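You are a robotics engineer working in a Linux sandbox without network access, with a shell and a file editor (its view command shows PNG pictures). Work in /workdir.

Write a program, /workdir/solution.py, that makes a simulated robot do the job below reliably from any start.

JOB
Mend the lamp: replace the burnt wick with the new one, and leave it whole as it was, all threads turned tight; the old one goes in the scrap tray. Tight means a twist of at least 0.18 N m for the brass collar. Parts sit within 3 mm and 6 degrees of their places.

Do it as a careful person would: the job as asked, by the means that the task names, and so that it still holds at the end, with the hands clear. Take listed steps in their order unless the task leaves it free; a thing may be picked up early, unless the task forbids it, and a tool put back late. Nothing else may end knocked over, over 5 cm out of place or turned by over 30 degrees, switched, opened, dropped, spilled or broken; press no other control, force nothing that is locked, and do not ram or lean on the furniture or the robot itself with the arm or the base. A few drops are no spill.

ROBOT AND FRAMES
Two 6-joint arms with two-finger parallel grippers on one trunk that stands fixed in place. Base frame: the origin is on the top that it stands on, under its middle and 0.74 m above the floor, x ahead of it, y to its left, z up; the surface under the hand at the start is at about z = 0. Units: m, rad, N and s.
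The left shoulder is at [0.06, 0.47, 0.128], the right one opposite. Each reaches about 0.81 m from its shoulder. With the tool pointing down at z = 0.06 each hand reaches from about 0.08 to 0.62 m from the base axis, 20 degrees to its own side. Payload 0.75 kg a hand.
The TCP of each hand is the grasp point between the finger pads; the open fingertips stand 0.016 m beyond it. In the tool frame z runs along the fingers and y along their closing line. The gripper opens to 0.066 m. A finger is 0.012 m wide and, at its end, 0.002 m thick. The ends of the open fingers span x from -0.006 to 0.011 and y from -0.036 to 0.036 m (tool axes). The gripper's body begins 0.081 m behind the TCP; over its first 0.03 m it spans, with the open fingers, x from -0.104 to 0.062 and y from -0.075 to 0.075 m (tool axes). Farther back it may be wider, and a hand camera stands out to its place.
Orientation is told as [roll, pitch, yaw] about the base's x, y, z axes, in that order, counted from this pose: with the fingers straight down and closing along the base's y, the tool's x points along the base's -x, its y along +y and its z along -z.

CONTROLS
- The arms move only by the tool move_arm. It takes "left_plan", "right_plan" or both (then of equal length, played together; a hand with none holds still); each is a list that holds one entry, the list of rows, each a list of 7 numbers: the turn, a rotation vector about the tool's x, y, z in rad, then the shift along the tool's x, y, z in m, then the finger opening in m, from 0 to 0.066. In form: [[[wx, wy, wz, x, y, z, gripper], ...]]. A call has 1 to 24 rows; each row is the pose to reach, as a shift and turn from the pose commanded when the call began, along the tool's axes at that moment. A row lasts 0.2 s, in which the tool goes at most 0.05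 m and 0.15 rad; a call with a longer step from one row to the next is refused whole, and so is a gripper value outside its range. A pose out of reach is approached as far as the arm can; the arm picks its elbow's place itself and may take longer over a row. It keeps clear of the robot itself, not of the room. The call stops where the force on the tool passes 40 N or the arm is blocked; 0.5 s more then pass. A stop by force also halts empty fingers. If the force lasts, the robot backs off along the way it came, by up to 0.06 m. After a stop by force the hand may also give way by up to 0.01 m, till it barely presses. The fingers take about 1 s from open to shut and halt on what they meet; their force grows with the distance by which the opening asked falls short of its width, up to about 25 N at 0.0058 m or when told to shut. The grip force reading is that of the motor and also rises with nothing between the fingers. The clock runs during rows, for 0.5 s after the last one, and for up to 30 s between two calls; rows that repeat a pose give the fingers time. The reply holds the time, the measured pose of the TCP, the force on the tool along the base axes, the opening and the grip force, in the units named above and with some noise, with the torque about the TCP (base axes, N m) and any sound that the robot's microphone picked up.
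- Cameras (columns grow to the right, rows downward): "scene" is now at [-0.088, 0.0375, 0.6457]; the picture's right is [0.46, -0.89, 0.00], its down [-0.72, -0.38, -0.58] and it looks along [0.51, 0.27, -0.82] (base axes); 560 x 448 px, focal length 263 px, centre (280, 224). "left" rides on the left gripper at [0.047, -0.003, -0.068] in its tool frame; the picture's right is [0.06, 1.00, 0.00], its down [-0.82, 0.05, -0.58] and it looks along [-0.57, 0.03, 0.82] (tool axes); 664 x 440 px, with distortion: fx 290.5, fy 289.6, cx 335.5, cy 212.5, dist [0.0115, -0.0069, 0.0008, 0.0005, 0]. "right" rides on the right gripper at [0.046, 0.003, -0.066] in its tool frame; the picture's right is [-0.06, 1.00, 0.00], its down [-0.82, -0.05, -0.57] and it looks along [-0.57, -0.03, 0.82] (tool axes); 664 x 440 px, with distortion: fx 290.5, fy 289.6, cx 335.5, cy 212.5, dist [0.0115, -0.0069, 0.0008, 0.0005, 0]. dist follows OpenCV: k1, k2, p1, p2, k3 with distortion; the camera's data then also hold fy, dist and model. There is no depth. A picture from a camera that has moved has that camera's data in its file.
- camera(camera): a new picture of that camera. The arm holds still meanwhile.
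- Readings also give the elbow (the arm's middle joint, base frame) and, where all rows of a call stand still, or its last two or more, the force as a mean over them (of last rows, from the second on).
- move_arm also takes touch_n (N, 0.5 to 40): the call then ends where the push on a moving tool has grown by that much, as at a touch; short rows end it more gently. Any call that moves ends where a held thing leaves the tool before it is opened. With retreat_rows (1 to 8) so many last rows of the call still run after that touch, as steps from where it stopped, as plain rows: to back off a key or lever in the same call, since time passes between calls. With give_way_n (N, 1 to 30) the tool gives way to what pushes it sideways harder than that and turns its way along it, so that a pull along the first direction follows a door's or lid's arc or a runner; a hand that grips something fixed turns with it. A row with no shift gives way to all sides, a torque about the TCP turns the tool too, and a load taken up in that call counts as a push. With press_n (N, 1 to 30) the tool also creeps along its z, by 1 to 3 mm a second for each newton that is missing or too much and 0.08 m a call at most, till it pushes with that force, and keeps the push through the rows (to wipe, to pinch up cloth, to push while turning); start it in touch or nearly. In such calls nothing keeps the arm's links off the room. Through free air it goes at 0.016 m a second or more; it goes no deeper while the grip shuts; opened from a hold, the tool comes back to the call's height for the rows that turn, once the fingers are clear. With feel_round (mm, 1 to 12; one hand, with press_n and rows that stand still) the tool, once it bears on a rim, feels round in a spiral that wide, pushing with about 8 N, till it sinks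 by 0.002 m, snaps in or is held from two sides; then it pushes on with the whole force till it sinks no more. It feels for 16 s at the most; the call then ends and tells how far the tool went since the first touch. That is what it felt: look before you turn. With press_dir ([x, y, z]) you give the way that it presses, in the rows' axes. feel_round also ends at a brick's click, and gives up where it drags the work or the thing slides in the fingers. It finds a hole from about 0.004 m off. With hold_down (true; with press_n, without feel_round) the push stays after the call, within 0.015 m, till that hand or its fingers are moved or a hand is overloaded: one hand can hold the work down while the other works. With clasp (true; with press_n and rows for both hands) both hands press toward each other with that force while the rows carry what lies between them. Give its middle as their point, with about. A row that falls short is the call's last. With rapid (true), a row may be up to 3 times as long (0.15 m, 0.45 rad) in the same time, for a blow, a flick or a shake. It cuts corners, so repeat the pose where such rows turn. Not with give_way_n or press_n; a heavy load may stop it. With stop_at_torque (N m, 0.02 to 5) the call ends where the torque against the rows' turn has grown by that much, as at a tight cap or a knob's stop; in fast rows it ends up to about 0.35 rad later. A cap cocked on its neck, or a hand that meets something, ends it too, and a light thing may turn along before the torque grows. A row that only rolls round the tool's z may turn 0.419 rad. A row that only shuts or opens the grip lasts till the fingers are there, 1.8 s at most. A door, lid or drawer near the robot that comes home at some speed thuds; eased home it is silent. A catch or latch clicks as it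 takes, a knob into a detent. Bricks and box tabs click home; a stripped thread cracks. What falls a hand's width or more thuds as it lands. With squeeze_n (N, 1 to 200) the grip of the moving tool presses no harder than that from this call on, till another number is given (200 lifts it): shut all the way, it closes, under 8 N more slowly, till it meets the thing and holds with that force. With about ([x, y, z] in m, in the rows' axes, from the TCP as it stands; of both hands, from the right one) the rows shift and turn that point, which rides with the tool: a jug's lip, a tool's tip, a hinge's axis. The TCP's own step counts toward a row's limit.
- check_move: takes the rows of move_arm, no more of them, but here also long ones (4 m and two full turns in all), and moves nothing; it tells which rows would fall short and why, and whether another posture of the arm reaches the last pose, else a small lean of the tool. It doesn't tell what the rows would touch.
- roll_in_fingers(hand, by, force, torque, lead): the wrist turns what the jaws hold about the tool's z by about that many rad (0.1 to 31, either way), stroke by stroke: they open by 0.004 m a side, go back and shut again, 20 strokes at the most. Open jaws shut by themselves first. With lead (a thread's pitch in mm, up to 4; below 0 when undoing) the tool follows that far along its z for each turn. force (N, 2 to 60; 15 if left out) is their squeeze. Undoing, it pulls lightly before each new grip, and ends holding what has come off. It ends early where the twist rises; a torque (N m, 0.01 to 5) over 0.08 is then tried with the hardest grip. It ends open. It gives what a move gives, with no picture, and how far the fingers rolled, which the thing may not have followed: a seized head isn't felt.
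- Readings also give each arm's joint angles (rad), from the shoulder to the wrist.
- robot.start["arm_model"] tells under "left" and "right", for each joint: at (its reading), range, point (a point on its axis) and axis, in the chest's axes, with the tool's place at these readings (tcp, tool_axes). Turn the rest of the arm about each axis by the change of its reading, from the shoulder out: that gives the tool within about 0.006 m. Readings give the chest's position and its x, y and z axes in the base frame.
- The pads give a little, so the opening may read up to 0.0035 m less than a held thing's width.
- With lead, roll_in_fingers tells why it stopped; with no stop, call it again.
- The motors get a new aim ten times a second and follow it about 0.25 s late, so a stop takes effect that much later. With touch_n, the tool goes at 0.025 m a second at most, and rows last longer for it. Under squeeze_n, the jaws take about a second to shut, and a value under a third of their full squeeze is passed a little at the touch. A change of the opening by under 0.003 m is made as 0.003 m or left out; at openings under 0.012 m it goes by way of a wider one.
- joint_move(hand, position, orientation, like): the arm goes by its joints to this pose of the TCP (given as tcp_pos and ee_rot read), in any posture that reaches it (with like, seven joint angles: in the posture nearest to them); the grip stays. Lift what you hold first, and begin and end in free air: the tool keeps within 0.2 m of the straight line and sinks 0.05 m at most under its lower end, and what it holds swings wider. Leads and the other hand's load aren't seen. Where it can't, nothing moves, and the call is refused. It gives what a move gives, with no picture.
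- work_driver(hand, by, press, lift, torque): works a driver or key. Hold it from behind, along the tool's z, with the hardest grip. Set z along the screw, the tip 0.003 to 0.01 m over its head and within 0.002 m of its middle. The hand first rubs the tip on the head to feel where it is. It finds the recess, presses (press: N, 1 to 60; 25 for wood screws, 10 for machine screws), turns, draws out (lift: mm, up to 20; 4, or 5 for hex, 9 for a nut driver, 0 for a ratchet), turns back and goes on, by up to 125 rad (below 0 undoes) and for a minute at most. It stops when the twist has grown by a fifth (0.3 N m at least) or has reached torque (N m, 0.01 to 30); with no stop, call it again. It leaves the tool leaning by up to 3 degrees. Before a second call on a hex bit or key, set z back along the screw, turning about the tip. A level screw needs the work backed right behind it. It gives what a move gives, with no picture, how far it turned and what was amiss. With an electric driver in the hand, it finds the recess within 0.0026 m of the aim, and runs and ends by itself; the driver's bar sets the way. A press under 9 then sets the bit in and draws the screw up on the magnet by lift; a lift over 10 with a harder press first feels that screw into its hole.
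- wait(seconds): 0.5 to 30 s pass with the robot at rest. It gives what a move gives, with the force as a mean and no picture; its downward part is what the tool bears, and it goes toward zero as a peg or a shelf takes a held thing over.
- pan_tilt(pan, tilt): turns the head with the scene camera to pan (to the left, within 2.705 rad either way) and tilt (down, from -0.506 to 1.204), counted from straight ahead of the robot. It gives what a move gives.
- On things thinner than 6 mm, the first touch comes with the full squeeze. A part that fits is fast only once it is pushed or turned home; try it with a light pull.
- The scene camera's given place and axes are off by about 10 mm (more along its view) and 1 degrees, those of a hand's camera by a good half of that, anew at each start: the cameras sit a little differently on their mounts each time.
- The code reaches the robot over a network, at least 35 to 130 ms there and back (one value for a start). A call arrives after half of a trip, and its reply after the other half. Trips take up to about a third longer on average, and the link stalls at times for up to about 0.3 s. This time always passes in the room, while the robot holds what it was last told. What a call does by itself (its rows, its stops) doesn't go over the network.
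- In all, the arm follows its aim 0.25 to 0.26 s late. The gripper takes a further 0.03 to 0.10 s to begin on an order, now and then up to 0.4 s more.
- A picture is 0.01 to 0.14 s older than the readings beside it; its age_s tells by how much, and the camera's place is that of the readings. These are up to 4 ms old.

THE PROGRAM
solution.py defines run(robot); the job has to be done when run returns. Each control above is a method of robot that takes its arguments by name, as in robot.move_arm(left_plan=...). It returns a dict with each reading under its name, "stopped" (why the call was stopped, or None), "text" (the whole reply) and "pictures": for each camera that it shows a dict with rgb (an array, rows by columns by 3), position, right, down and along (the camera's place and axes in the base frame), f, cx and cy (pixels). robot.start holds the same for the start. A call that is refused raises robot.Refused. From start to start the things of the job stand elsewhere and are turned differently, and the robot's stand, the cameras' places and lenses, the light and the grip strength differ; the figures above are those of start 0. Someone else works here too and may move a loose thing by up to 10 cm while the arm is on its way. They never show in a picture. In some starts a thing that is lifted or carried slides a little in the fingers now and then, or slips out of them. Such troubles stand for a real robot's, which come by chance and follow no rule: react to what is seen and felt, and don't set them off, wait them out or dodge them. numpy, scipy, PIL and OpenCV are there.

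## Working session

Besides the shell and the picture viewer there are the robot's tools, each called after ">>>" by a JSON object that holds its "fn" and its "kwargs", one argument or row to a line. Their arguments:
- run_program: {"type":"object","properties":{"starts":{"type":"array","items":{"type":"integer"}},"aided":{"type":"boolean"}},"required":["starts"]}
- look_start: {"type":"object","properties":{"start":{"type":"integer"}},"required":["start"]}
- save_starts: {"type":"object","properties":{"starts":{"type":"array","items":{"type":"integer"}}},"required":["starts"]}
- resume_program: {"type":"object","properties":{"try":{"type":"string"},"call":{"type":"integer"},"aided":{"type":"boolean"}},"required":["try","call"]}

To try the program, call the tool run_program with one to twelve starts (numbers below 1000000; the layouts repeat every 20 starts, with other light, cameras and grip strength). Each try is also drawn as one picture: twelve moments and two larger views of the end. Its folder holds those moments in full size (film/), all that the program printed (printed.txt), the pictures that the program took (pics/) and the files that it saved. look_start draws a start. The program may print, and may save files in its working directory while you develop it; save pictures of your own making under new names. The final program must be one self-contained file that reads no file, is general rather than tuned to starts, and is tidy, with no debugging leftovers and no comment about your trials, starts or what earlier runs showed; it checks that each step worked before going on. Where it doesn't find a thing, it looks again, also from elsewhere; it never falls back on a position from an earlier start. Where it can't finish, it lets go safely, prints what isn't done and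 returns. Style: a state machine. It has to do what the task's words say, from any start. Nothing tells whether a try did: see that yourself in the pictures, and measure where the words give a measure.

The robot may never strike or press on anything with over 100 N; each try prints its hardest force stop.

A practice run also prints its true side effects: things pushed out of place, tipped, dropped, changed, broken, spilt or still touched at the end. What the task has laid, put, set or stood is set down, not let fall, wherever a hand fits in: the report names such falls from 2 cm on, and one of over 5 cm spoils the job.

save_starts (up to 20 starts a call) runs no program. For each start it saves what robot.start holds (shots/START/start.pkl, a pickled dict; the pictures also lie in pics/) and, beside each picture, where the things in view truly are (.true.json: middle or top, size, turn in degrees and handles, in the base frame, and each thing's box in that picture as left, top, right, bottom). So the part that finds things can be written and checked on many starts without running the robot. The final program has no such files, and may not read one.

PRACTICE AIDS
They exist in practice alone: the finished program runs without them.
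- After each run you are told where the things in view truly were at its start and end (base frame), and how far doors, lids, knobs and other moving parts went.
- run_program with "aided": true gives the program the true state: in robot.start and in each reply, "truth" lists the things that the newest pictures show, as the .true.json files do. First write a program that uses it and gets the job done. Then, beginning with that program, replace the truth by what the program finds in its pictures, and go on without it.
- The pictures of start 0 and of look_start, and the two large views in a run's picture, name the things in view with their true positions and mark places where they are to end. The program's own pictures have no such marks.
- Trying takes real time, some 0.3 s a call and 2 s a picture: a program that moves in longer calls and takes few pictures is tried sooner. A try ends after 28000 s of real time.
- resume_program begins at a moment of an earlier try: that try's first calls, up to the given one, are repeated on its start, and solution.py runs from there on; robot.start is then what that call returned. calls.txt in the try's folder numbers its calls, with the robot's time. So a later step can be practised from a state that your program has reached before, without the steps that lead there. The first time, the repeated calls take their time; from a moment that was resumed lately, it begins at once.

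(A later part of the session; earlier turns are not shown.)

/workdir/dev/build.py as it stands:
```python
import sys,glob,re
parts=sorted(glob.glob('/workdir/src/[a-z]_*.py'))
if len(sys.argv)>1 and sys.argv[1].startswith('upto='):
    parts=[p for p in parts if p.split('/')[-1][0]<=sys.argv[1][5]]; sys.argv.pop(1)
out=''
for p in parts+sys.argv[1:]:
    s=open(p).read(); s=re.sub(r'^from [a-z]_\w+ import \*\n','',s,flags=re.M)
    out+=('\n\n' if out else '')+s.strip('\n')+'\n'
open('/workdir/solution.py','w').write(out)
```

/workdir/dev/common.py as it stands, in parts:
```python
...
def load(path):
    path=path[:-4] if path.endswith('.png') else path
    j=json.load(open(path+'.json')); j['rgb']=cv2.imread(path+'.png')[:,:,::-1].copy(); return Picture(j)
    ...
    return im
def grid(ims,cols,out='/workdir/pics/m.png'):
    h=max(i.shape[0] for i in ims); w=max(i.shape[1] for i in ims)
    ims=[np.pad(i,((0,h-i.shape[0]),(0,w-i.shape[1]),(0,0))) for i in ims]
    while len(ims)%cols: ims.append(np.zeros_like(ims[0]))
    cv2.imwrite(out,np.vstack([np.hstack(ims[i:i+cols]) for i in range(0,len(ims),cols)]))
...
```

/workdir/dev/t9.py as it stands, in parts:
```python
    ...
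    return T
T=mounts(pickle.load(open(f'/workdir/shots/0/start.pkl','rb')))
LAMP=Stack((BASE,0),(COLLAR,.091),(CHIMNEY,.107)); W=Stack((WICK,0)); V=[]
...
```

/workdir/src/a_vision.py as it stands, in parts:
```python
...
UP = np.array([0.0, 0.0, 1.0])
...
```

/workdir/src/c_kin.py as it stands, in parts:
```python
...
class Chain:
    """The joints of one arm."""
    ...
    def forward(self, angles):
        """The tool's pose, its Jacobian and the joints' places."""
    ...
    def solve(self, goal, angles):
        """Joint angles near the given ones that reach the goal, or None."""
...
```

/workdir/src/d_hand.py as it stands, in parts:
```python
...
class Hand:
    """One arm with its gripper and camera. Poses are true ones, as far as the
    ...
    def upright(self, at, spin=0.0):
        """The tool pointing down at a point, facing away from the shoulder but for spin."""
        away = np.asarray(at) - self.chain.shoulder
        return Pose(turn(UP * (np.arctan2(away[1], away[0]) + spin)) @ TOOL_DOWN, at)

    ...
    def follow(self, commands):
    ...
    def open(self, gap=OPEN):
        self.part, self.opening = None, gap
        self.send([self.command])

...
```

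```bash
cd /workdir && cut -c1-215 runs/011_start0/printed.txt | sed 's/  */ /g' | sed -n '230,345p'
```

```text
 191 l reach_for.settle n=1 p=[120.2 187.9 19.5] ax=[-0.1 0.1] s=-0.01 gap=66.0 f=[-0.6 5.1 0.0] tz=-0.07 
 192 l reach_for.settle n=1 p=[119.2 187.1 20.6] ax=[ 0.1 -0.2] s=0.00 gap=66.0 f=[ 0.9 -5.9 -2.8] tz=-0.07 
 [193] COLLAR m=0.78 s=0.78 n=590 at=[119.7 187.6 0.3] d=[ 0.2 -0.3 0.4] tilt=[ 0.1 -0.0]
 194 l grasp.shut n=1 p=[119.1 187.3 20.2] ax=[ 0.1 -0.5] s=-0.00 gap=53.7 f=[ 1.0 -4.8 0.8] tz=-0.07 {'squeeze_n': 200} 
 195 l pick_up n=4 p=[119.6 184.2 47.1] ax=[ 0.2 -0.7] s=-0.00 gap=53.7 f=[ 0.0 -0.1 -6.1] tz=0.04 | COL(124, 188) z27 y-154 t0
STATE fit call 195
 196 l fit.travel n=7 p=[119.2 185.1 175.2] ax=[ 0.2 -0.9] s=-0.01 gap=53.7 f=[ 0.5 0.3 -5.4] tz=-0.02 | COL(124, 189) z155 y-154 t0
 197 l fit.travel n=24 p=[277.1 150.8 174.9] ax=[-0.3 0.2] s=2.26 gap=53.7 f=[-4.8 6.2 -3.0] tz=-0.01 | COL(283, 152) z154 y-1 t0
 198 l fit.travel n=3 p=[288.9 149.6 175.8] ax=[-0.4 0.3] s=2.59 gap=53.7 f=[-4.0 6.0 -3.3] tz=-0.02 | COL(295, 151) z155 y19 t0
 199 l fit.travel n=1 p=[288.9 149.5 171.3] ax=[-0.1 0.2] s=2.60 gap=53.7 f=[ 5.2 -7.1 0.5] tz=0.05 | COL(295, 151) z151 y19 t0
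 TRUE COL(295, 151) z150 y19 t0
 [200] COLLAR m=0.68 s=0.69 n=564 at=[288.8 148.9 151.4] d=[-0.1 -0.4 0.1] tilt=[-0.2 0.4]
 [200] BASE m=0.87 s=0.87 n=158 at=[287.5 149.4 0.5] d=[-0.5 1.7 0.4] tilt=[-0.1 0.1]
 201 l fit.settle n=1 p=[285.9 151.8 166.2] ax=[-0.3 1.0] s=2.61 gap=53.7 f=[ 3.4 -5.2 0.9] tz=-0.01 | COL(292, 153) z145 y19 t0
 202 l fit.settle n=1 p=[286.5 150.2 167.5] ax=[-0.2 0.6] s=2.60 gap=53.7 f=[-3.7 4.9 -3.2] tz=0.01 | COL(293, 152) z147 y19 t0
 203 l fit.settle n=1 p=[287.3 148.9 169.7] ax=[-0.1 0.2] s=2.59 gap=53.7 f=[-4.1 5.7 -3.2] tz=-0.02 | COL(294, 150) z149 y19 t0
 [204] COLLAR m=0.69 s=0.69 n=565 at=[287.3 147.6 149.8] d=[-0.0 -0.0 0.0] tilt=[-0.2 0.3]
 [204] BASE m=0.85 s=0.85 n=159 at=[287.1 148.7 0.5] d=[-0.3 -0.2 -0.1] tilt=[0.0 0.1]
 205 l fit.settle n=1 p=[286.8 149.9 167.7] ax=[-0.3 0.6] s=2.60 gap=53.7 f=[ 0.9 -1.3 1.4] tz=-0.02 | COL(293, 152) z147 y19 t0
 206 l fit.settle n=1 p=[286.7 149.9 167.6] ax=[-0.3 0.6] s=2.60 gap=53.7 f=[ 3.4 -5.2 0.9] tz=-0.02 
 207 l fit.settle n=1 p=[286.5 149.6 167.6] ax=[-0.4 0.5] s=2.60 gap=53.7 f=[ 3.9 -5.6 -0.9] tz=-0.05 | COL(293, 151) z147 y19 t0
 [208] COLLAR m=0.70 s=0.70 n=565 at=[286.5 148.5 147.7] d=[-0.0 0.0 -0.0] tilt=[0.2 0.0]
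 [208] BASE m=0.83 s=0.83 n=154 at=[287.4 148.9 0.5] d=[ 0.3 -0.1 0.1] tilt=[0.0 0.0]
 209 l fit.settle n=1 p=[287.5 149.0 170.0] ax=[-0.2 0.4] s=2.60 gap=53.7 f=[-1.1 2.1 -3.4] tz=-0.04 | COL(294, 151) z149 y19 t0
 210 l fit.settle n=1 p=[287.9 150.1 168.1] ax=[-0.2 0.5] s=2.60 gap=53.7 f=[ 3.8 -7.0 0.7] tz=-0.04 | COL(294, 152) z148 y19 t0
 TRUE COL(294, 152) z147 y19 t0
 [211] COLLAR m=0.69 s=0.69 n=564 at=[287.9 148.9 148.3] d=[ 0.0 -0.0 0.0] tilt=[-0.1 0.0]
 [211] BASE m=0.83 s=0.83 n=155 at=[287.2 149.2 0.6] d=[-0.2 0.2 0.1] tilt=[ 0.1 -0.1]
 212 l fit n=1 p=[286.6 150.1 167.0] ax=[-0.3 0.5] s=2.60 gap=53.7 f=[ 2.5 -2.5 -2.4] tz=0.00 | COL(293, 152) z147 y19 t0
 [213] COLLAR m=0.68 s=0.68 n=565 at=[286.6 149.0 147.2] d=[-0.0 0.0 -0.0] tilt=[ 0.1 -0.0]
 [213] BASE m=0.84 s=0.84 n=150 at=[287.0 148.9 0.5] d=[-0.2 -0.2 -0.1] tilt=[ 0.0 -0.0]
 214 l fit n=3 p=[286.5 150.4 150.3] ax=[-0.3 0.5] s=2.60 gap=53.7 f=[ 0.0 -1.2 2.3] tz=0.01 | COL(293, 152) z130 y19 t0
 215 l fit.lower n=1 p=[286.5 150.4 148.2] ax=[-0.3 0.5] s=2.60 gap=53.7 f=[ 1.1 -1.1 2.4] tz=-0.01 | COL(293, 152) z128 y19 t0
 216 l fit.lower n=1 p=[286.5 150.0 145.7] ax=[-0.3 0.5] s=2.60 gap=53.7 f=[ 0.8 -1.0 2.7] tz=-0.02 | COL(293, 152) z125 y19 t0
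 217 l fit.lower n=1 p=[287.0 149.8 142.5] ax=[-0.3 0.5] s=2.60 gap=53.7 f=[ 1.1 -0.9 2.5] tz=0.02 | COL(293, 152) z122 y19 t0
 218 l fit.lower n=1 p=[287.4 149.6 139.6] ax=[-0.3 0.5] s=2.60 gap=53.7 f=[ 1.2 -0.5 2.5] tz=0.00 | COL(293, 151) z119 y19 t0
 219 l fit.lower n=1 p=[287.1 149.7 135.2] ax=[-0.5 0.7] s=2.60 gap=53.7 f=[-0.7 1.0 0.5] tz=0.00 | COL(294, 151) z114 y19 t0
 220 l fit.lower n=1 p=[286.7 149.4 133.6] ax=[-0.3 0.8] s=2.60 gap=53.7 f=[ 3.9 -5.0 -0.6] tz=0.02 | COL(293, 151) z113 y19 t0
 221 l fit.lower n=1 p=[286.3 149.7 132.1] ax=[-0.3 0.8] s=2.60 gap=53.7 f=[ 3.3 -5.2 0.9] tz=-0.02 | COL(293, 151) z111 y19 t0
 222 l fit.lower n=1 p=[286.4 149.7 127.3] ax=[-0.2 0.7] s=2.60 gap=53.7 f=[ 0.2 -0.2 3.5] tz=0.04 | COL(293, 151) z107 y19 t0
 223 l fit.lower n=1 p=[286.7 149.6 124.5] ax=[-0.2 0.7] s=2.60 gap=53.7 f=[ 1.2 -1.5 2.5] tz=-0.02 | COL(293, 151) z104 y19 t0
 224 l fit.lower n=1 p=[286.5 149.6 121.2] ax=[-0.2 0.7] s=2.60 gap=53.7 f=[-0.1 -0.7 2.5] tz=-0.01 | COL(293, 151) z101 y19 t0
 225 l fit.lower n=1 p=[287.0 149.8 118.1] ax=[-0.2 0.7] s=2.60 gap=53.7 f=[ 1.1 -1.2 6.9] tz=0.00 | COL(293, 151) z97 y19 t0 | BASE(293, 151) z0 y-90 t0
 226 l fit.lower n=1 p=[287.1 149.8 118.0] ax=[-0.1 0.5] s=2.60 gap=53.7 f=[ 2.2 -2.0 12.2] tz=-0.02 
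 227 l fit.roll n=21 p=[285.2 149.3 116.2] ax=[-0.6 0.5] s=-2.60 gap=53.7 f=[-2.2 0.0 8.6] tz=0.07 | NEW(292, 152) z72 y-162 t0 | COL(293, 152) z95 y82 t0 | BASE(293, 152) z0 y-90 t0
 228 l fit.open n=1 p=[286.5 149.6 115.8] ax=[-0.4 0.4] s=-2.61 gap=65.8 f=[-0.2 -1.1 3.2] tz=0.00 | COL(293, 152) z95 y81 t0
END 228
 229 l wind_up.roll n=14 p=[286.1 149.8 113.8] ax=[-0.6 0.5] s=2.60 gap=65.8 f=[ 0.7 -0.2 1.1] tz=-0.03 
 [230] BASE m=0.78 s=0.78 n=177 at=[286.5 149.4 0.2] d=[-0.6 0.5 -0.2] tilt=[0.0 0.1]
 [230] COLLAR m=0.68 s=0.68 n=559 at=[286.6 149.3 95.9] d=[ 0.1 -0.2 -1.4] tilt=[-0.0 0.0]
 231 l wind_up.settle n=1 p=[286.2 149.4 114.0] ax=[-0.2 0.3] s=2.60 gap=65.8 f=[ 4.4 -6.4 -1.1] tz=0.01 
 232 l wind_up.settle n=1 p=[286.2 148.9 115.6] ax=[-0.0 0.1] s=2.60 gap=65.8 f=[ 2.4 -2.7 -3.0] tz=0.02 
 [233] BASE m=0.80 s=0.80 n=177 at=[286.5 149.3 0.4] d=[-0.1 0.1 0.2] tilt=[ 0.1 -0.0]
 [233] COLLAR m=0.67 s=0.67 n=552 at=[286.7 149.1 95.7] d=[ 0.1 -0.2 -0.3] tilt=[ 0.1 -0.1]
SAVE 233
 234 l shut n=1 p=[286.9 148.9 116.1] ax=[0.2 0.1] s=2.60 gap=53.7 f=[ 1.5 -1.4 -1.9] tz=-0.02 {'squeeze_n': 200} 
 235 l n=1 p=[286.9 148.9 116.1] ax=[0.1 0.0] s=2.60 gap=53.7 f=[ 1.1 -1.8 0.4] tz=-0.01 
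 236 l roll n=12 p=[287.3 148.6 115.7] ax=[ 0.3 -0.2] s=1.41 gap=53.7 f=[ 1.2 -1.3 -0.7] tz=0.04 {'stop_at_torque': 0.2} | COL(293, 152) z95 y13 t0
 237 l roll n=12 p=[287.2 148.0 115.4] ax=[ 0.2 -0.5] s=0.20 gap=53.7 f=[ 2.1 -3.7 -1.1] tz=0.00 {'stop_at_torque': 0.2} | COL(293, 152) z94 y-56 t0
 238 l roll n=12 p=[286.7 148.0 115.2] ax=[ 0.3 -0.4] s=-0.99 gap=53.7 f=[-0.4 0.4 0.2] tz=0.04 {'stop_at_torque': 0.2} | COL(293, 152) z94 y-125 t0
 239 l roll n=12 p=[286.5 148.6 114.8] ax=[ 0.2 -0.4] s=-2.19 gap=53.7 f=[ 0.3 0.4 -0.6] tz=0.02 {'stop_at_torque': 0.2} | COL(293, 152) z94 y166 t0
 240 l roll n=5 p=[286.6 148.8 114.7] ax=[ 0.2 -0.2] s=-2.60 gap=53.7 f=[-0.7 0.4 -0.2] tz=0.05 {'stop_at_torque': 0.2} | COL(293, 152) z93 y143 t0
 241 l open n=1 p=[287.3 147.9 114.9] ax=[ 0.5 -0.5] s=-2.60 gap=65.8 f=[ 1.8 -3.9 -0.6] tz=0.08 | COL(293, 152) z94 y143 t0
 242 l wind_up.roll n=14 p=[287.6 148.1 116.2] ax=[ 0.4 -0.4] s=2.59 gap=65.8 f=[ 1.0 -1.4 -1.1] tz=-0.01 
 [243] BASE m=0.81 s=0.81 n=178 at=[286.6 149.0 0.5] d=[-0.2 -0.1 0.1] tilt=[0.1 0.0]
 [243] COLLAR m=0.66 s=0.67 n=540 at=[286.7 148.8 94.1] d=[ 0.1 -0.2 -1.7] tilt=[ 0.1 -0.0]
 244 l wind_up.settle n=1 p=[286.5 148.5 114.5] ax=[-0.0 -0.2] s=2.60 gap=65.8 f=[-2.0 1.5 1.7] tz=0.03 
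 [245] BASE m=0.81 s=0.81 n=175 at=[286.6 149.2 -0.3] d=[-0.1 0.2 -0.8] tilt=[ 0.1 -0.0]
 [245] COLLAR m=0.67 s=0.67 n=544 at=[286.8 149.1 93.4] d=[ 0.1 -0.1 0.0] tilt=[ 0.1 -0.1]
SAVE 245
 246 l shut n=1 p=[287.0 148.7 114.0] ax=[-0.0 -0.1] s=2.60 gap=54.1 f=[ 0.1 -0.4 1.6] tz=0.01 {'squeeze_n': 200} 
 247 l n=1 p=[287.0 148.7 114.0] ax=[-0.0 -0.1] s=2.60 gap=54.1 f=[-1.1 2.3 7.1] tz=0.01 | COL(293, 152) z93 y143 t0
 248 l roll n=12 p=[287.3 148.3 113.6] ax=[ 0.1 -0.3] s=1.41 gap=54.1 f=[0.6 1.7 7.4] tz=0.03 {'stop_at_torque': 0.2} | COL(293, 152) z93 y75 t0
 249 l roll n=12 p=[287.1 148.0 113.3] ax=[-0.0 -0.3] s=0.21 gap=53.9 f=[-2.0 2.9 3.8] tz=0.01 {'stop_at_torque': 0.2} | COL(293, 152) z93 y6 t0
 250 l roll n=12 p=[286.7 148.1 113.0] ax=[-0.2 -0.3] s=-0.99 gap=54.1 f=[-0.9 1.4 6.3] tz=0.02 {'stop_at_torque': 0.2} | COL(293, 152) z92 y-63 t0
 251 l roll n=12 p=[286.6 148.5 112.5] ax=[-0.0 -0.1] s=-2.19 gap=54.1 f=[-0.3 1.0 3.7] tz=0.02 {'stop_at_torque': 0.2} | COL(293, 152) z92 y-132 t0
 252 l roll n=5 p=[286.7 148.5 112.3] ax=[-0.2 -0.1] s=-2.61 gap=54.1 f=[ 1.5 -1.2 8.1] tz=0.00 {'stop_at_torque': 0.2} | COL(293, 152) z92 y-156 t0
 253 l open n=1 p=[286.7 148.5 112.3] ax=[-0.2 -0.1] s=-2.61 gap=66.0 f=[0.5 0.0 0.7] tz=0.00 
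 254 l wind_up.roll n=14 p=[286.3 148.4 110.6] ax=[-0.2 -0.1] s=2.59 gap=66.0 f=[-0.5 0.1 2.2] tz=0.03 
 [255] BASE m=0.81 s=0.81 n=178 at=[286.6 149.1 0.3] d=[-0.2 -0.2 0.6] tilt=[0.0 0.0]
 [255] COLLAR m=0.64 s=0.64 n=556 at=[286.6 149.0 92.4] d=[ 0.0 -0.1 -1.6] tilt=[ 0.0 -0.0]
SAVE 255
 256 l shut n=1 p=[286.6 148.8 110.4] ax=[-0.2 -0.1] s=2.60 gap=53.0 f=[-0.2 -0.2 2.5] tz=0.02 {'squeeze_n': 200} | COL(293, 152) z92 y-155 t0
 257 l n=1 p=[286.7 148.7 110.4] ax=[-0.2 -0.1] s=2.60 gap=53.0 f=[-1.3 1.9 6.6] tz=0.02 | COL(293, 152) z92 y-156 t0
 258 l roll n=12 p=[287.0 148.3 109.7] ax=[-0.1 -0.1] s=1.40 gap=52.9 f=[ 0.7 -2.4 7.2] tz=0.02 {'stop_at_torque': 0.2} | COL(293, 152) z91 y135 t0
 259 l roll n=12 p=[287.0 148.3 109.3] ax=[-0.2 -0.2] s=0.20 gap=52.7 f=[ 0.4 -0.3 4.4] tz=0.03 {'stop_at_torque': 0.2} | COL(293, 152) z91 y66 t0
 TEXT 260 ['stopped in row 12 (left hand): the torque grew by the amount asked; the commanded pose is now the measured one']
 260 l roll n=12 p=[287.3 148.7 108.5] ax=[-0.1 0.1] s=-0.78 gap=52.0 f=[-1.0 1.7 -1.3] tz=-0.25 stopped in row 12 (left hand): the torque grew by the amount asked; the commanded pose is now the measured one {'st
 261 l roll n=2 p=[287.3 148.7 108.5] ax=[-0.1 0.1] s=-0.78 gap=52.0 f=[-1.3 3.4 -1.8] tz=0.01 
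 262 l roll n=2 p=[287.3 148.7 108.5] ax=[-0.1 0.1] s=-0.78 gap=52.0 f=[-1.4 1.2 -1.8] tz=0.20 
 263 l roll n=2 p=[287.5 148.8 108.5] ax=[-0.3 -0.0] s=-0.80 gap=52.0 f=[-0.8 0.3 -2.1] tz=0.41 | NEW(293, 153) z72 y-166 t0 | COL(293, 153) z91 y6 t0 | BASE(293, 153) z0 y-94 t0
 264 l roll n=2 p=[287.7 149.0 108.5] ax=[-0.3 -0.0] s=-0.83 gap=52.0 f=[-0.8 0.6 -0.2] tz=0.39 | NEW(293, 153) z72 y-168 t0 | COL(294, 153) z91 y5 t0 | BASE(294, 153) z0 y-96 t0
 265 l roll n=2 p=[288.2 149.6 108.4] ax=[-0.4 -0.1] s=-0.86 gap=52.0 f=[ 0.1 0.3 -1.1] tz=0.34 | NEW(293, 153) z72 y-169 t0 | COL(294, 153) z91 y3 t0 | BASE(294, 153) z0 y-97 t0
 266 l roll n=2 p=[288.3 149.7 108.4] ax=[-0.3 -0.0] s=-0.89 gap=52.0 f=[ 0.3 -1.1 0.0] tz=0.39 | NEW(293, 153) z72 y-171 t0 | COL(294, 153) z91 y1 t0 | BASE(294, 153) z0 y-99 t0
 267 l open n=1 p=[288.3 149.7 108.4] ax=[-0.3 -0.0] s=-0.94 gap=66.0 f=[ 0.1 0.9 -0.3] tz=-0.02 
 [268] BASE m=0.78 s=0.78 n=179 at=[288.0 148.9 0.2] d=[ 1.4 -0.2 -0.1] tilt=[-0.0 -0.1]
 [268] COLLAR m=0.78 s=0.78 n=538 at=[288.1 148.9 91.3] d=[ 0.1 0.2 -1.0] tilt=[0.0 0.0]
```

View /workdir/runs/011_start0/film.png

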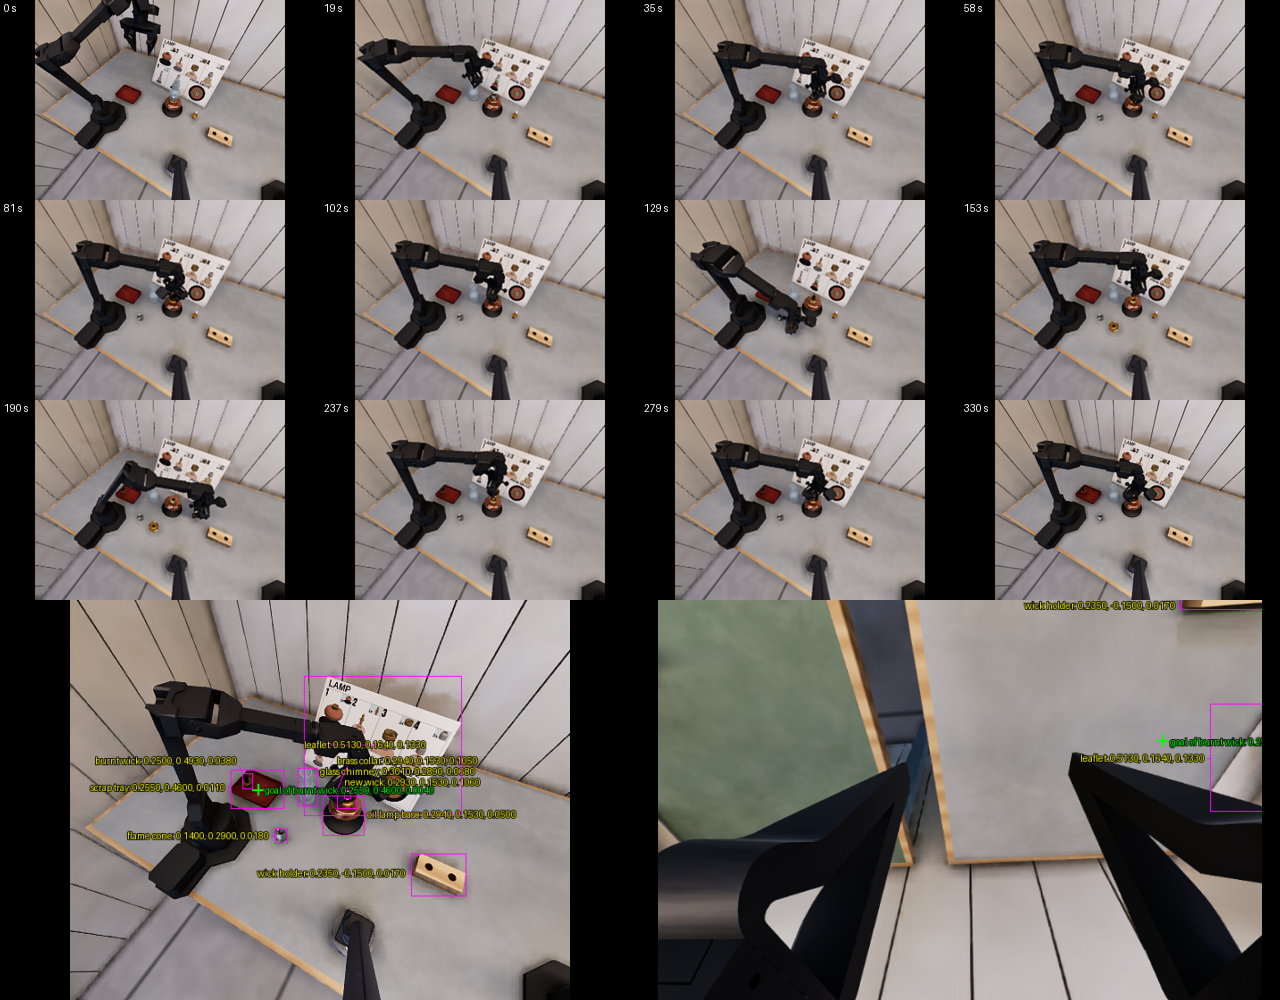

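```bash
cd /workdir && cat > dev/t20.py <<'EOF'
from common import *
from c_kin import *
import matplotlib
EOF
python3 -c "import matplotlib; print(matplotlib.__version__)"; cat > dev/t20.py <<'EOF'
from common import *
from c_kin import *
start=pickle.load(open('/workdir/shots/0/start.pkl','rb'))
ch=Chain(start,'left')
f=open(sys.argv[1],'rb'); R=[]
while True:
    try: R.append(pickle.load(f))
    except EOFError: break
R=[r for r in R if r[1]=='left']
A=np.array([r[2] for r in R]); L=np.array([r[3] for r in R]); W=np.array([np.r_[r[4],r[5]] for r in R]); N=np.array([r[0] for r in R])
T=np.array([ch.forward(a)[1].T@w for a,w in zip(A,W)])
D=np.r_[np.zeros((1,6)),np.diff(A,axis=0)]
ok=N<260
im=np.full((900,1500,3),255,np.uint8)
def sc(x,y,x0,y0,w,h,xr,yr,lab):
    cv2.rectangle(im,(x0,y0),(x0+w,y0+h),(0,0,0),1); cv2.putText(im,lab+' x%s y%s'%(np.round(xr,3),np.round(yr,3)),(x0+3,y0+12),0,0.33,(0,0,0),1)
    cv2.line(im,(int(x0+w*(0-xr[0])/(xr[1]-xr[0])),y0),(int(x0+w*(0-xr[0])/(xr[1]-xr[0])),y0+h),(200,200,200))
    cv2.line(im,(x0,int(y0+h-h*(0-yr[0])/(yr[1]-yr[0]))),(x0+w,int(y0+h-h*(0-yr[0])/(yr[1]-yr[0]))),(200,200,200))
    for a,b in zip(x,y): cv2.circle(im,(int(x0+w*np.clip((a-xr[0])/(xr[1]-xr[0]),0,1)),int(y0+h-h*np.clip((b-yr[0])/(yr[1]-yr[0]),0,1))),2,(200,50,0),-1)
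for j in range(6):
    c=np.polyfit(T[ok,j],L[ok,j],1); print(j,'lag = %.5f*tau + %.5f'%tuple(c),'K=%.1f'%(1/c[0]),'res',np.std(L[ok,j]-np.polyval(c,T[ok,j])))
    sc(T[ok,j],L[ok,j],j*250,0,245,295,(T[ok,j].min(),T[ok,j].max()),(L[ok,j].min(),L[ok,j].max()),'lag~tau')
    sc(np.arcsinh(D[ok,j]/0.002),L[ok,j],j*250,300,245,295,(-6,6),(L[ok,j].min(),L[ok,j].max()),'lag~move')
    sc(np.arcsinh(D[ok,j]/0.002),T[ok,j],j*250,600,245,295,(-6,6),(T[ok,j].min(),T[ok,j].max()),'tau~move')
cv2.imwrite('/workdir/pics/m.png',im)
EOF
cd dev && python3 t20.py ../runs/011_start0/arm.pkl
```

```text
0 lag = 0.00300*tau + -0.00181 K=333.6 res 0.002919805169607264
1 lag = 0.00500*tau + 0.00906 K=199.9 res 0.009278148828707533
2 lag = 0.00409*tau + 0.00980 K=244.4 res 0.004980379946206786
3 lag = 0.00280*tau + 0.00012 K=356.6 res 0.0028188413441092713
4 lag = -0.00025*tau + 0.00059 K=-4018.5 res 0.004263077025350116
5 lag = 0.02870*tau + 0.00353 K=34.8 res 0.004458114649536721Traceback (most recent call last):
  File "<string>", line 1, in <module>
    import matplotlib; print(matplotlib.__version__)
    ^^^^^^^^^^^^^^^^^
ModuleNotFoundError: No module named 'matplotlib'
```

View /workdir/pics/m.png

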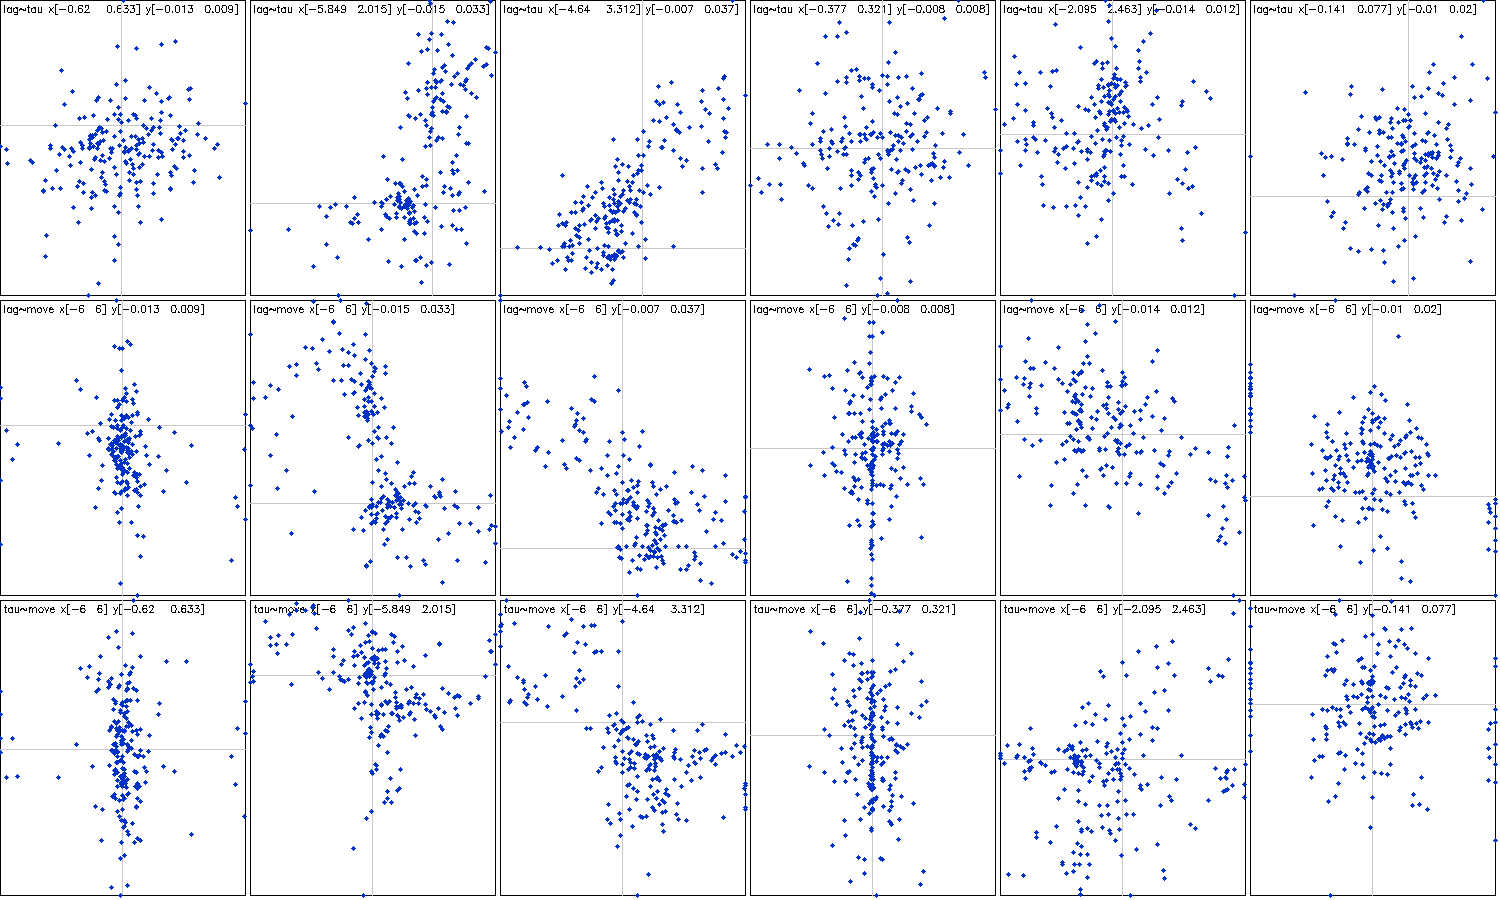

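```bash
cd /workdir && head -c 1500 runs/011_start0/calls.txt; echo; ls runs/011_start0/pics | head -5; python3 - <<'EOF'
import pickle
s=pickle.load(open('/workdir/shots/0/start.pkl','rb'))
print(s['arm_model']['left'])
EOF
```

```text
1 0.1 s camera
2 3.5 s move_arm
3 4.2 s move_arm
4 4.4 s camera
5 6.4 s move_arm
6 6.4 s camera
7 7.7 s move_arm
8 8.4 s move_arm
9 9.2 s move_arm
10 10.6 s move_arm
11 10.7 s camera
12 13.5 s move_arm
13 15.5 s move_arm
14 17.2 s move_arm
15 19.2 s move_arm
16 19.3 s camera
17 20.5 s move_arm
18 21.3 s move_arm
19 22.1 s move_arm
20 22.9 s move_arm
21 23.7 s move_arm
22 24.5 s move_arm
23 26.2 s move_arm
24 28.0 s move_arm
25 29.6 s move_arm
26 30.3 s move_arm
27 30.4 s camera
28 31.8 s move_arm
29 33.0 s move_arm
30 33.1 s camera
31 34.8 s move_arm
32 36.8 s move_arm
33 37.7 s move_arm
34 39.7 s move_arm
35 41.7 s move_arm
36 41.7 s camera
37 43.0 s move_arm
38 43.8 s move_arm
39 44.6 s move_arm
40 45.3 s move_arm
41 46.1 s move_arm
42 46.9 s move_arm
43 49.1 s move_arm
44 50.5 s move_arm
45 52.3 s move_arm
46 54.3 s move_arm
47 55.0 s move_arm
48 55.1 s camera
49 56.6 s move_arm
50 58.1 s move_arm
51 58.9 s move_arm
52 59.7 s move_arm
53 59.7 s camera
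54 62.4 s move_arm
55 62.5 s camera
56 64.0 s move_arm
57 64.7 s move_arm
58 65.5 s move_arm
59 65.5 s camera
60 67.7 s move_arm
61 69.5 s move_arm
62 74.1 s move_arm
63 74.2 s camera
64 75.8 s move_arm
65 79.2 s move_arm
66 79.3 s camera
67 81.4 s move_arm
68 83.2 s move_arm
69 87.9 s move_arm
70 87.9 s camera
71 89.7 s move_arm
72 93.0 s move_arm
73 93.1 s camera
74 95.3 s move_arm
75 97.1 s move_arm
76 101.7 s move_arm
77 101.7 s camera
78 103.4 s move_arm
79 106.8 s move_arm
80 106.8 s camera
81 109.0 s move_arm
82 110.7 
000_left.json
000_left.png
000_right.json
000_right.png
000_scene.json
{'at': [0.62413, -0.18727, 0.00017, 1.28945, 0.0, 2.05268, 0.62291], 'range': [[-3.05433, 3.05433], [-1.81514, 1.22173], [0.0, 0.0], [0.03491, 3.10669], [-3.05433, 3.05433], [-1.8326, 2.19911], [-3.05433, 3.05433]], 'point': [[0.06, 0.47, -0.048], [0.06, 0.47, 0.0], [0.06, 0.47, 0.0], [0.0621, 0.4685, 0.3059], [0.2069, 0.3642, 0.3962], [0.2793, 0.3121, 0.4414], [0.2782, 0.3129, 0.3366]], 'axis': [[0.0, 0.0, -1.0], [0.5844, 0.8115, 0.0], [0.0, 0.0, 0.0], [0.5844, 0.8115, 0.0], [-0.724, 0.5213, -0.4517], [0.5844, 0.8115, 0.0], [0.0107, -0.0077, 0.9999]], 'slides': [False, False, False, False, False, False, False], 'tcp': [0.2773, 0.3136, 0.2417], 'tool_axes': [[-1.0, 0.0004, 0.01], [0.0005, 1.0, 0.0077], [-0.01, 0.0077, -0.9999]]}
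```

```bash
cd /workdir && cat > dev/e8.py <<'EOF'
import pickle
def run(robot):
    h=Hand(robot,'left'); ch=h.chain
    h.command=h.read; log=[]
    def go(q,n=1):
        q0=ch.solve(h.command,h.angles)
        cmds=[ch.forward(q0+(q-q0)*k/n)[0] for k in range(1,n+1)]
        h.follow(cmds)
        log.append((q.copy(),h.angles.copy(),np.array(h.reply['left_joint angles'])[ch.used],h.force,h.torque,n))
    rng=np.random.default_rng(1)
    log.append((ch.solve(h.command,h.angles),h.angles.copy(),np.array(h.reply['left_joint angles'])[ch.used],h.force,h.torque,0))
    for at in ([0.36,0.60,0.25],[0.42,0.66,0.14],[0.24,0.60,0.08]):
        base=ch.solve(h.upright(np.array(at)),h.angles); go(base,12)
        q=base.copy()
        for k in range(45):
            if k%9==8:
                go(ch.solve(h.upright(np.array(at)+UP*0.04),q),3); q=base.copy(); go(q,4); continue
            scale=rng.choice([0.003,0.008,0.016])
            q=q+rng.normal(0,scale,6)*[0.6,1,1,0.6,1,1]-0.15*(q-base)
            go(q,rng.choice([1,1,3]))
    pickle.dump(log,open('id.pkl','wb'))
EOF
python3 dev/build.py upto=d dev/e8.py
```

```text
(no output)
```

>>> {"fn": "run_program", "kwargs": {
  "starts": [0,1,2]
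}}

```text
start 0: the program ran to its end; ended at 155 s after 153 calls; force stops 0; side effects: none; picture: runs/012_start0/film.png
truly, at the start (base frame, m): new wick middle [0.294, 0.007, 0.034], turned -172.0 degrees; flame cone middle [0.295, 0.15, 0.124], turned -90.0 degrees; glass chimney middle [0.295, 0.15, 0.174], turned -90.0 degrees; brass collar middle [0.295, 0.15, 0.105], turned -90.0 degrees; burnt wick middle [0.295, 0.15, 0.106], turned -90.0 degrees; lamp scrap top [0.255, 0.46, 0.004], turned -90.0 degrees; oil lamp base middle [0.295, 0.15, 0.05], turned -90.0 degrees; scrap tray middle [0.255, 0.46, 0.011], turned -90.0 degrees; leaflet middle [0.513, 0.164, 0.133], turned -97.0 degrees; wick holder middle [0.235, -0.15, 0.017], turned -90.0 degrees
truly, at the end (base frame, m): new wick middle [0.294, 0.007, 0.034], turned -172.0 degrees; flame cone middle [0.295, 0.15, 0.124], turned -90.0 degrees; glass chimney middle [0.295, 0.15, 0.174], turned -90.0 degrees; brass collar middle [0.295, 0.15, 0.105], turned -90.0 degrees; burnt wick middle [0.295, 0.15, 0.106], turned -90.0 degrees; lamp scrap top [0.255, 0.46, 0.004], turned -90.0 degrees; scrap tray middle [0.255, 0.46, 0.011], turned -90.0 degrees; wick holder middle [0.235, -0.15, 0.017], turned -90.0 degrees

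start 1: the program ran to its end; ended at 165 s after 153 calls; force stops 0; side effects: none; picture: runs/012_start1/film.png
truly, at the start (base frame, m): new wick middle [0.178, -0.118, 0.034], turned -92.0 degrees; flame cone middle [0.295, 0.05, 0.124], turned -90.0 degrees; glass chimney middle [0.295, 0.05, 0.174], turned -90.0 degrees; brass collar middle [0.295, 0.05, 0.105], turned -90.0 degrees; burnt wick middle [0.295, 0.05, 0.106], turned -90.0 degrees; lamp scrap top [0.255, 0.36, 0.004], turned -90.0 degrees; oil lamp base middle [0.295, 0.05, 0.05], turned -90.0 degrees; leaflet middle [0.56, 0.157, 0.133], turned -104.0 degrees; scrap tray middle [0.255, 0.36, 0.011], turned -90.0 degrees; wick holder middle [0.235, -0.25, 0.017], turned -90.0 degrees
truly, at the end (base frame, m): new wick middle [0.178, -0.118, 0.034], turned -92.0 degrees; flame cone middle [0.295, 0.05, 0.124], turned -90.0 degrees; glass chimney middle [0.295, 0.05, 0.174], turned -90.0 degrees; brass collar middle [0.295, 0.05, 0.105], turned -90.0 degrees; burnt wick middle [0.295, 0.05, 0.106], turned -90.0 degrees; lamp scrap top [0.255, 0.36, 0.004], turned -90.0 degrees; scrap tray middle [0.255, 0.36, 0.011], turned -90.0 degrees; wick holder middle [0.235, -0.25, 0.017], turned -90.0 degrees

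start 2: the program ran to its end; ended at 165 s after 153 calls; force stops 0; side effects: none; picture: runs/012_start2/film.png
truly, at the start (base frame, m): new wick middle [0.208, 0.009, 0.034], turned 133.0 degrees; flame cone middle [0.295, 0.15, 0.124], turned -90.0 degrees; glass chimney middle [0.295, 0.15, 0.174], turned -90.0 degrees; brass collar middle [0.295, 0.15, 0.105], turned -90.0 degrees; burnt wick middle [0.295, 0.15, 0.106], turned -90.0 degrees; lamp scrap top [0.255, 0.46, 0.004], turned -90.0 degrees; scrap tray middle [0.255, 0.46, 0.011], turned -90.0 degrees; oil lamp base middle [0.295, 0.15, 0.05], turned -90.0 degrees; leaflet middle [0.559, 0.186, 0.133], turned -91.0 degrees
truly, at the end (base frame, m): new wick middle [0.208, 0.009, 0.034], turned 133.0 degrees; flame cone middle [0.295, 0.15, 0.124], turned -90.0 degrees; glass chimney middle [0.295, 0.15, 0.174], turned -90.0 degrees; brass collar middle [0.295, 0.15, 0.105], turned -90.0 degrees; burnt wick middle [0.295, 0.15, 0.106], turned -90.0 degrees; lamp scrap top [0.255, 0.46, 0.004], turned -90.0 degrees; scrap tray middle [0.255, 0.46, 0.011], turned -90.0 degrees
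```

```bash
cd /workdir/dev && cat > t21.py <<'EOF'
from common import *
rows=[]
im=np.full((990,1560,3),255,np.uint8)
L=pickle.load(open(sys.argv[1],'rb'))
C=np.array([l[0] for l in L]); A=np.array([l[1] for l in L]); J=np.array([l[2] for l in L])
print('solved-reading mean',(A-J).mean(0),'std',(A-J).std(0))
for j in range(6):
    y0=j*165+82; 
    cv2.line(im,(0,y0),(1560,y0),(200,200,200)); 
    for s in (-0.01,0.01,0.02): cv2.line(im,(0,int(y0-s*3000)),(1560,int(y0-s*3000)),(235,235,235))
    for k in range(1,len(L)):
        d=J[k,j]-J[k-1,j]
        col=(0,0,220) if d>0.0025 else (220,0,0) if d<-0.0025 else (120,120,120)
        cv2.circle(im,(k*10+10,int(y0-(J[k,j]-C[k,j])*3000)),3,col,-1)
cv2.imwrite('/workdir/pics/m.png',im)
EOF
python3 t21.py ../runs/012_start0/id.pkl
```

```text
solved-reading mean [-0. -0. -0.  0.  0.  0.] std [0.001 0.001 0.001 0.001 0.001 0.001]
```

View /workdir/pics/m.png

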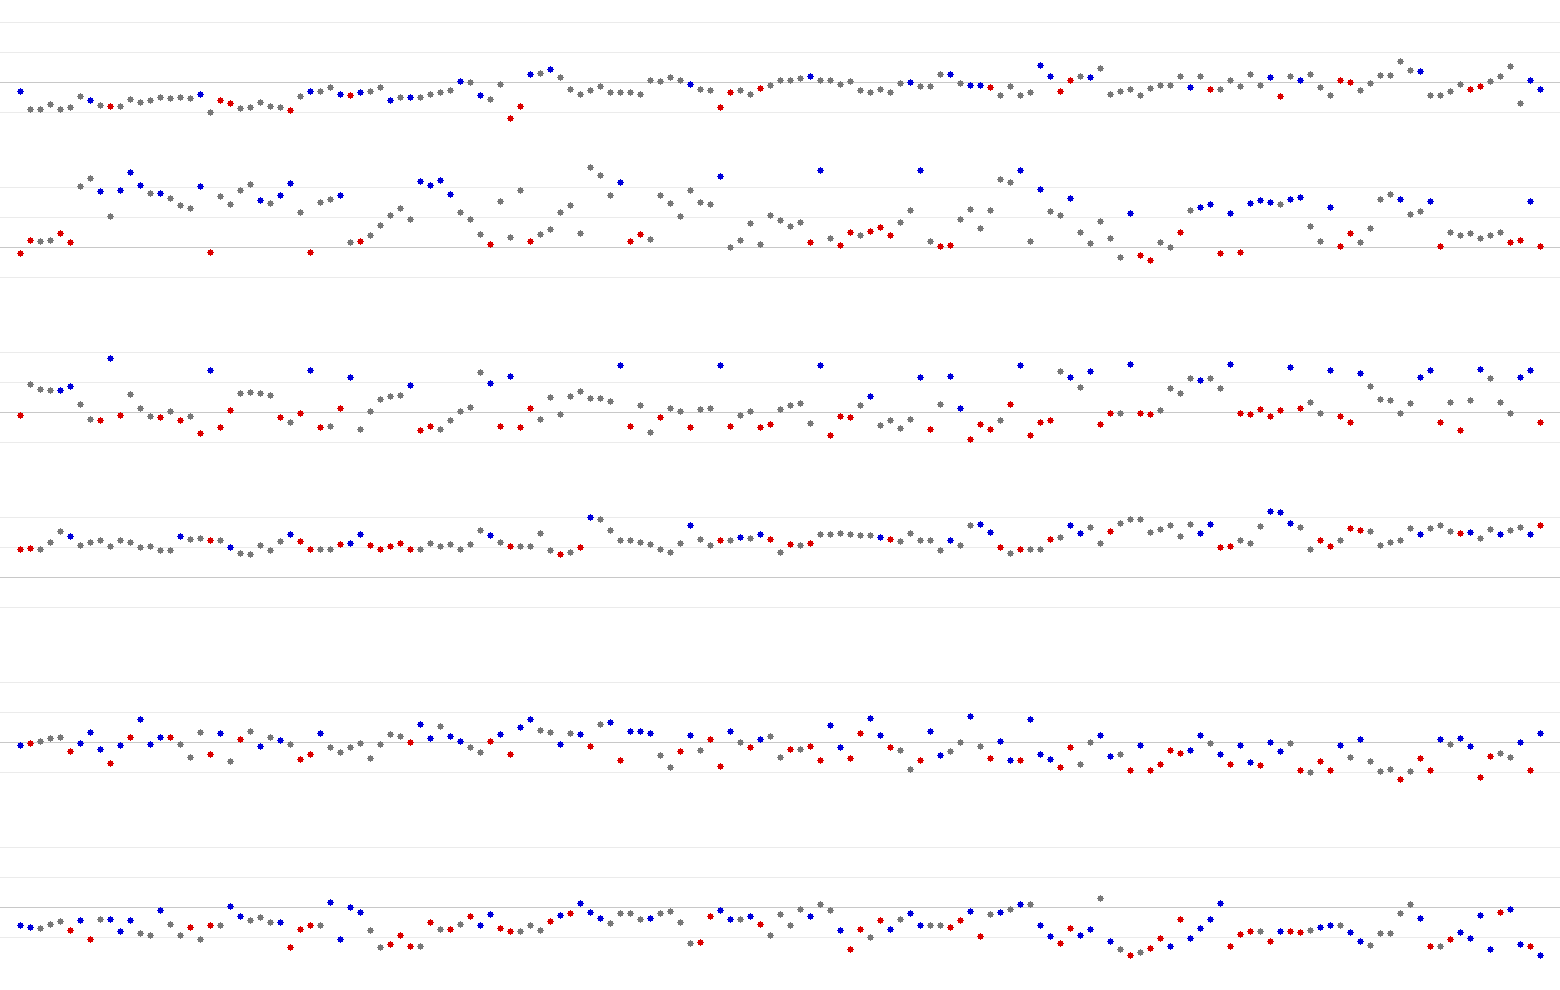

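```bash
cd /workdir/dev && cat > t22.py <<'EOF'
from common import *
from scipy.optimize import least_squares
np.set_printoptions(precision=4)
im=np.full((990,1560,3),255,np.uint8)
for si,run in enumerate(sys.argv[1:]):
  L=pickle.load(open(f'../runs/{run}/id.pkl','rb'))
  C=np.array([l[0] for l in L]); A=np.array([l[1] for l in L]); N=np.array([l[5] for l in L])
  seg=np.cumsum(N==12)
  for j in range(6):
    out=[]
    x0,y0=j*260+130,si*330+165
    cv2.line(im,(x0-125,y0),(x0+125,y0),(200,200,200)); cv2.line(im,(x0,y0-160),(x0,y0+160),(200,200,200))
    for s in (1,2,3):
        k=np.where((seg==s)&(N!=12))[0]
        def res(x): return A[k,j]-np.clip(A[k-1,j],C[k,j]+x[0]-x[1],C[k,j]+x[0]+x[1])
        r=least_squares(res,[np.mean(A[k,j]-C[k,j]),0.003],loss='soft_l1',f_scale=0.002)
        out.append('sag %.4f play %.4f res %.4f'%(*r.x,np.std(res(r.x))))
        u=C[k,j]+r.x[0]-A[k-1,j]; v=A[k,j]-A[k-1,j]
        for a,b,n in zip(u,v,N[k]):
            if abs(a)<0.03: cv2.circle(im,(int(x0+a*4000),int(y0-b*6000)),2,[(0,0,220),(0,160,0),(220,0,0)][s-1],-1 if n==1 else 1)
    print(run,j,' | '.join(out))
cv2.imwrite('/workdir/pics/m.png',im)
EOF
python3 t22.py 012_start0 012_start1 012_start2
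```

```text
012_start0 0 sag -0.0061 play 0.0028 res 0.0015 | sag -0.0012 play 0.0026 res 0.0011 | sag -0.0002 play 0.0034 res 0.0017
012_start0 1 sag 0.0099 play 0.0095 res 0.0017 | sag 0.0134 play 0.0113 res 0.0013 | sag 0.0075 play 0.0075 res 0.0020
012_start0 2 sag 0.0035 play 0.0075 res 0.0019 | sag 0.0043 play 0.0089 res 0.0020 | sag 0.0055 play 0.0073 res 0.0015
012_start0 3 sag 0.0118 play 0.0021 res 0.0012 | sag 0.0126 play 0.0028 res 0.0015 | sag 0.0144 play 0.0024 res 0.0017
012_start0 4 sag -0.0002 play 0.0026 res 0.0025 | sag -0.0006 play 0.0042 res 0.0027 | sag -0.0040 play 0.0041 res 0.0024
012_start0 5 sag -0.0065 play 0.0027 res 0.0023 | sag -0.0046 play 0.0028 res 0.0028 | sag -0.0093 play 0.0025 res 0.0041
012_start1 0 sag -0.0098 play 0.0036 res 0.0019 | sag -0.0041 play 0.0034 res 0.0015 | sag -0.0016 play 0.0031 res 0.0026
012_start1 1 sag 0.0094 play 0.0092 res 0.0015 | sag 0.0147 play 0.0122 res 0.0016 | sag 0.0065 play 0.0070 res 0.0031
012_start1 2 sag 0.0082 play 0.0085 res 0.0022 | sag 0.0082 play 0.0090 res 0.0029 | sag 0.0102 play 0.0093 res 0.0026
012_start1 3 sag 0.0171 play 0.0029 res 0.0019 | sag 0.0185 play 0.0022 res 0.0016 | sag 0.0209 play 0.0018 res 0.0021
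012_start1 4 sag -0.0009 play 0.0049 res 0.0028 | sag -0.0021 play 0.0048 res 0.0029 | sag -0.0040 play 0.0043 res 0.0027
012_start1 5 sag -0.0077 play 0.0038 res 0.0029 | sag -0.0094 play 0.0027 res 0.0024 | sag -0.0125 play 0.0031 res 0.0039
012_start2 0 sag -0.0038 play 0.0037 res 0.0017 | sag -0.0004 play 0.0025 res 0.0010 | sag 0.0023 play 0.0029 res 0.0024
012_start2 1 sag 0.0098 play 0.0100 res 0.0016 | sag 0.0130 play 0.0113 res 0.0014 | sag 0.0035 play 0.0074 res 0.0022
012_start2 2 sag 0.0001 play 0.0074 res 0.0020 | sag 0.0023 play 0.0077 res 0.0023 | sag 0.0039 play 0.0078 res 0.0021
012_start2 3 sag 0.0079 play 0.0017 res 0.0019 | sag 0.0107 play 0.0038 res 0.0019 | sag 0.0128 play 0.0027 res 0.0022
012_start2 4 sag 0.0035 play 0.0044 res 0.0022 | sag 0.0022 play 0.0047 res 0.0028 | sag 0.0012 play 0.0044 res 0.0025
012_start2 5 sag -0.0029 play 0.0031 res 0.0022 | sag -0.0030 play 0.0035 res 0.0026 | sag -0.0049 play 0.0023 res 0.0044
```

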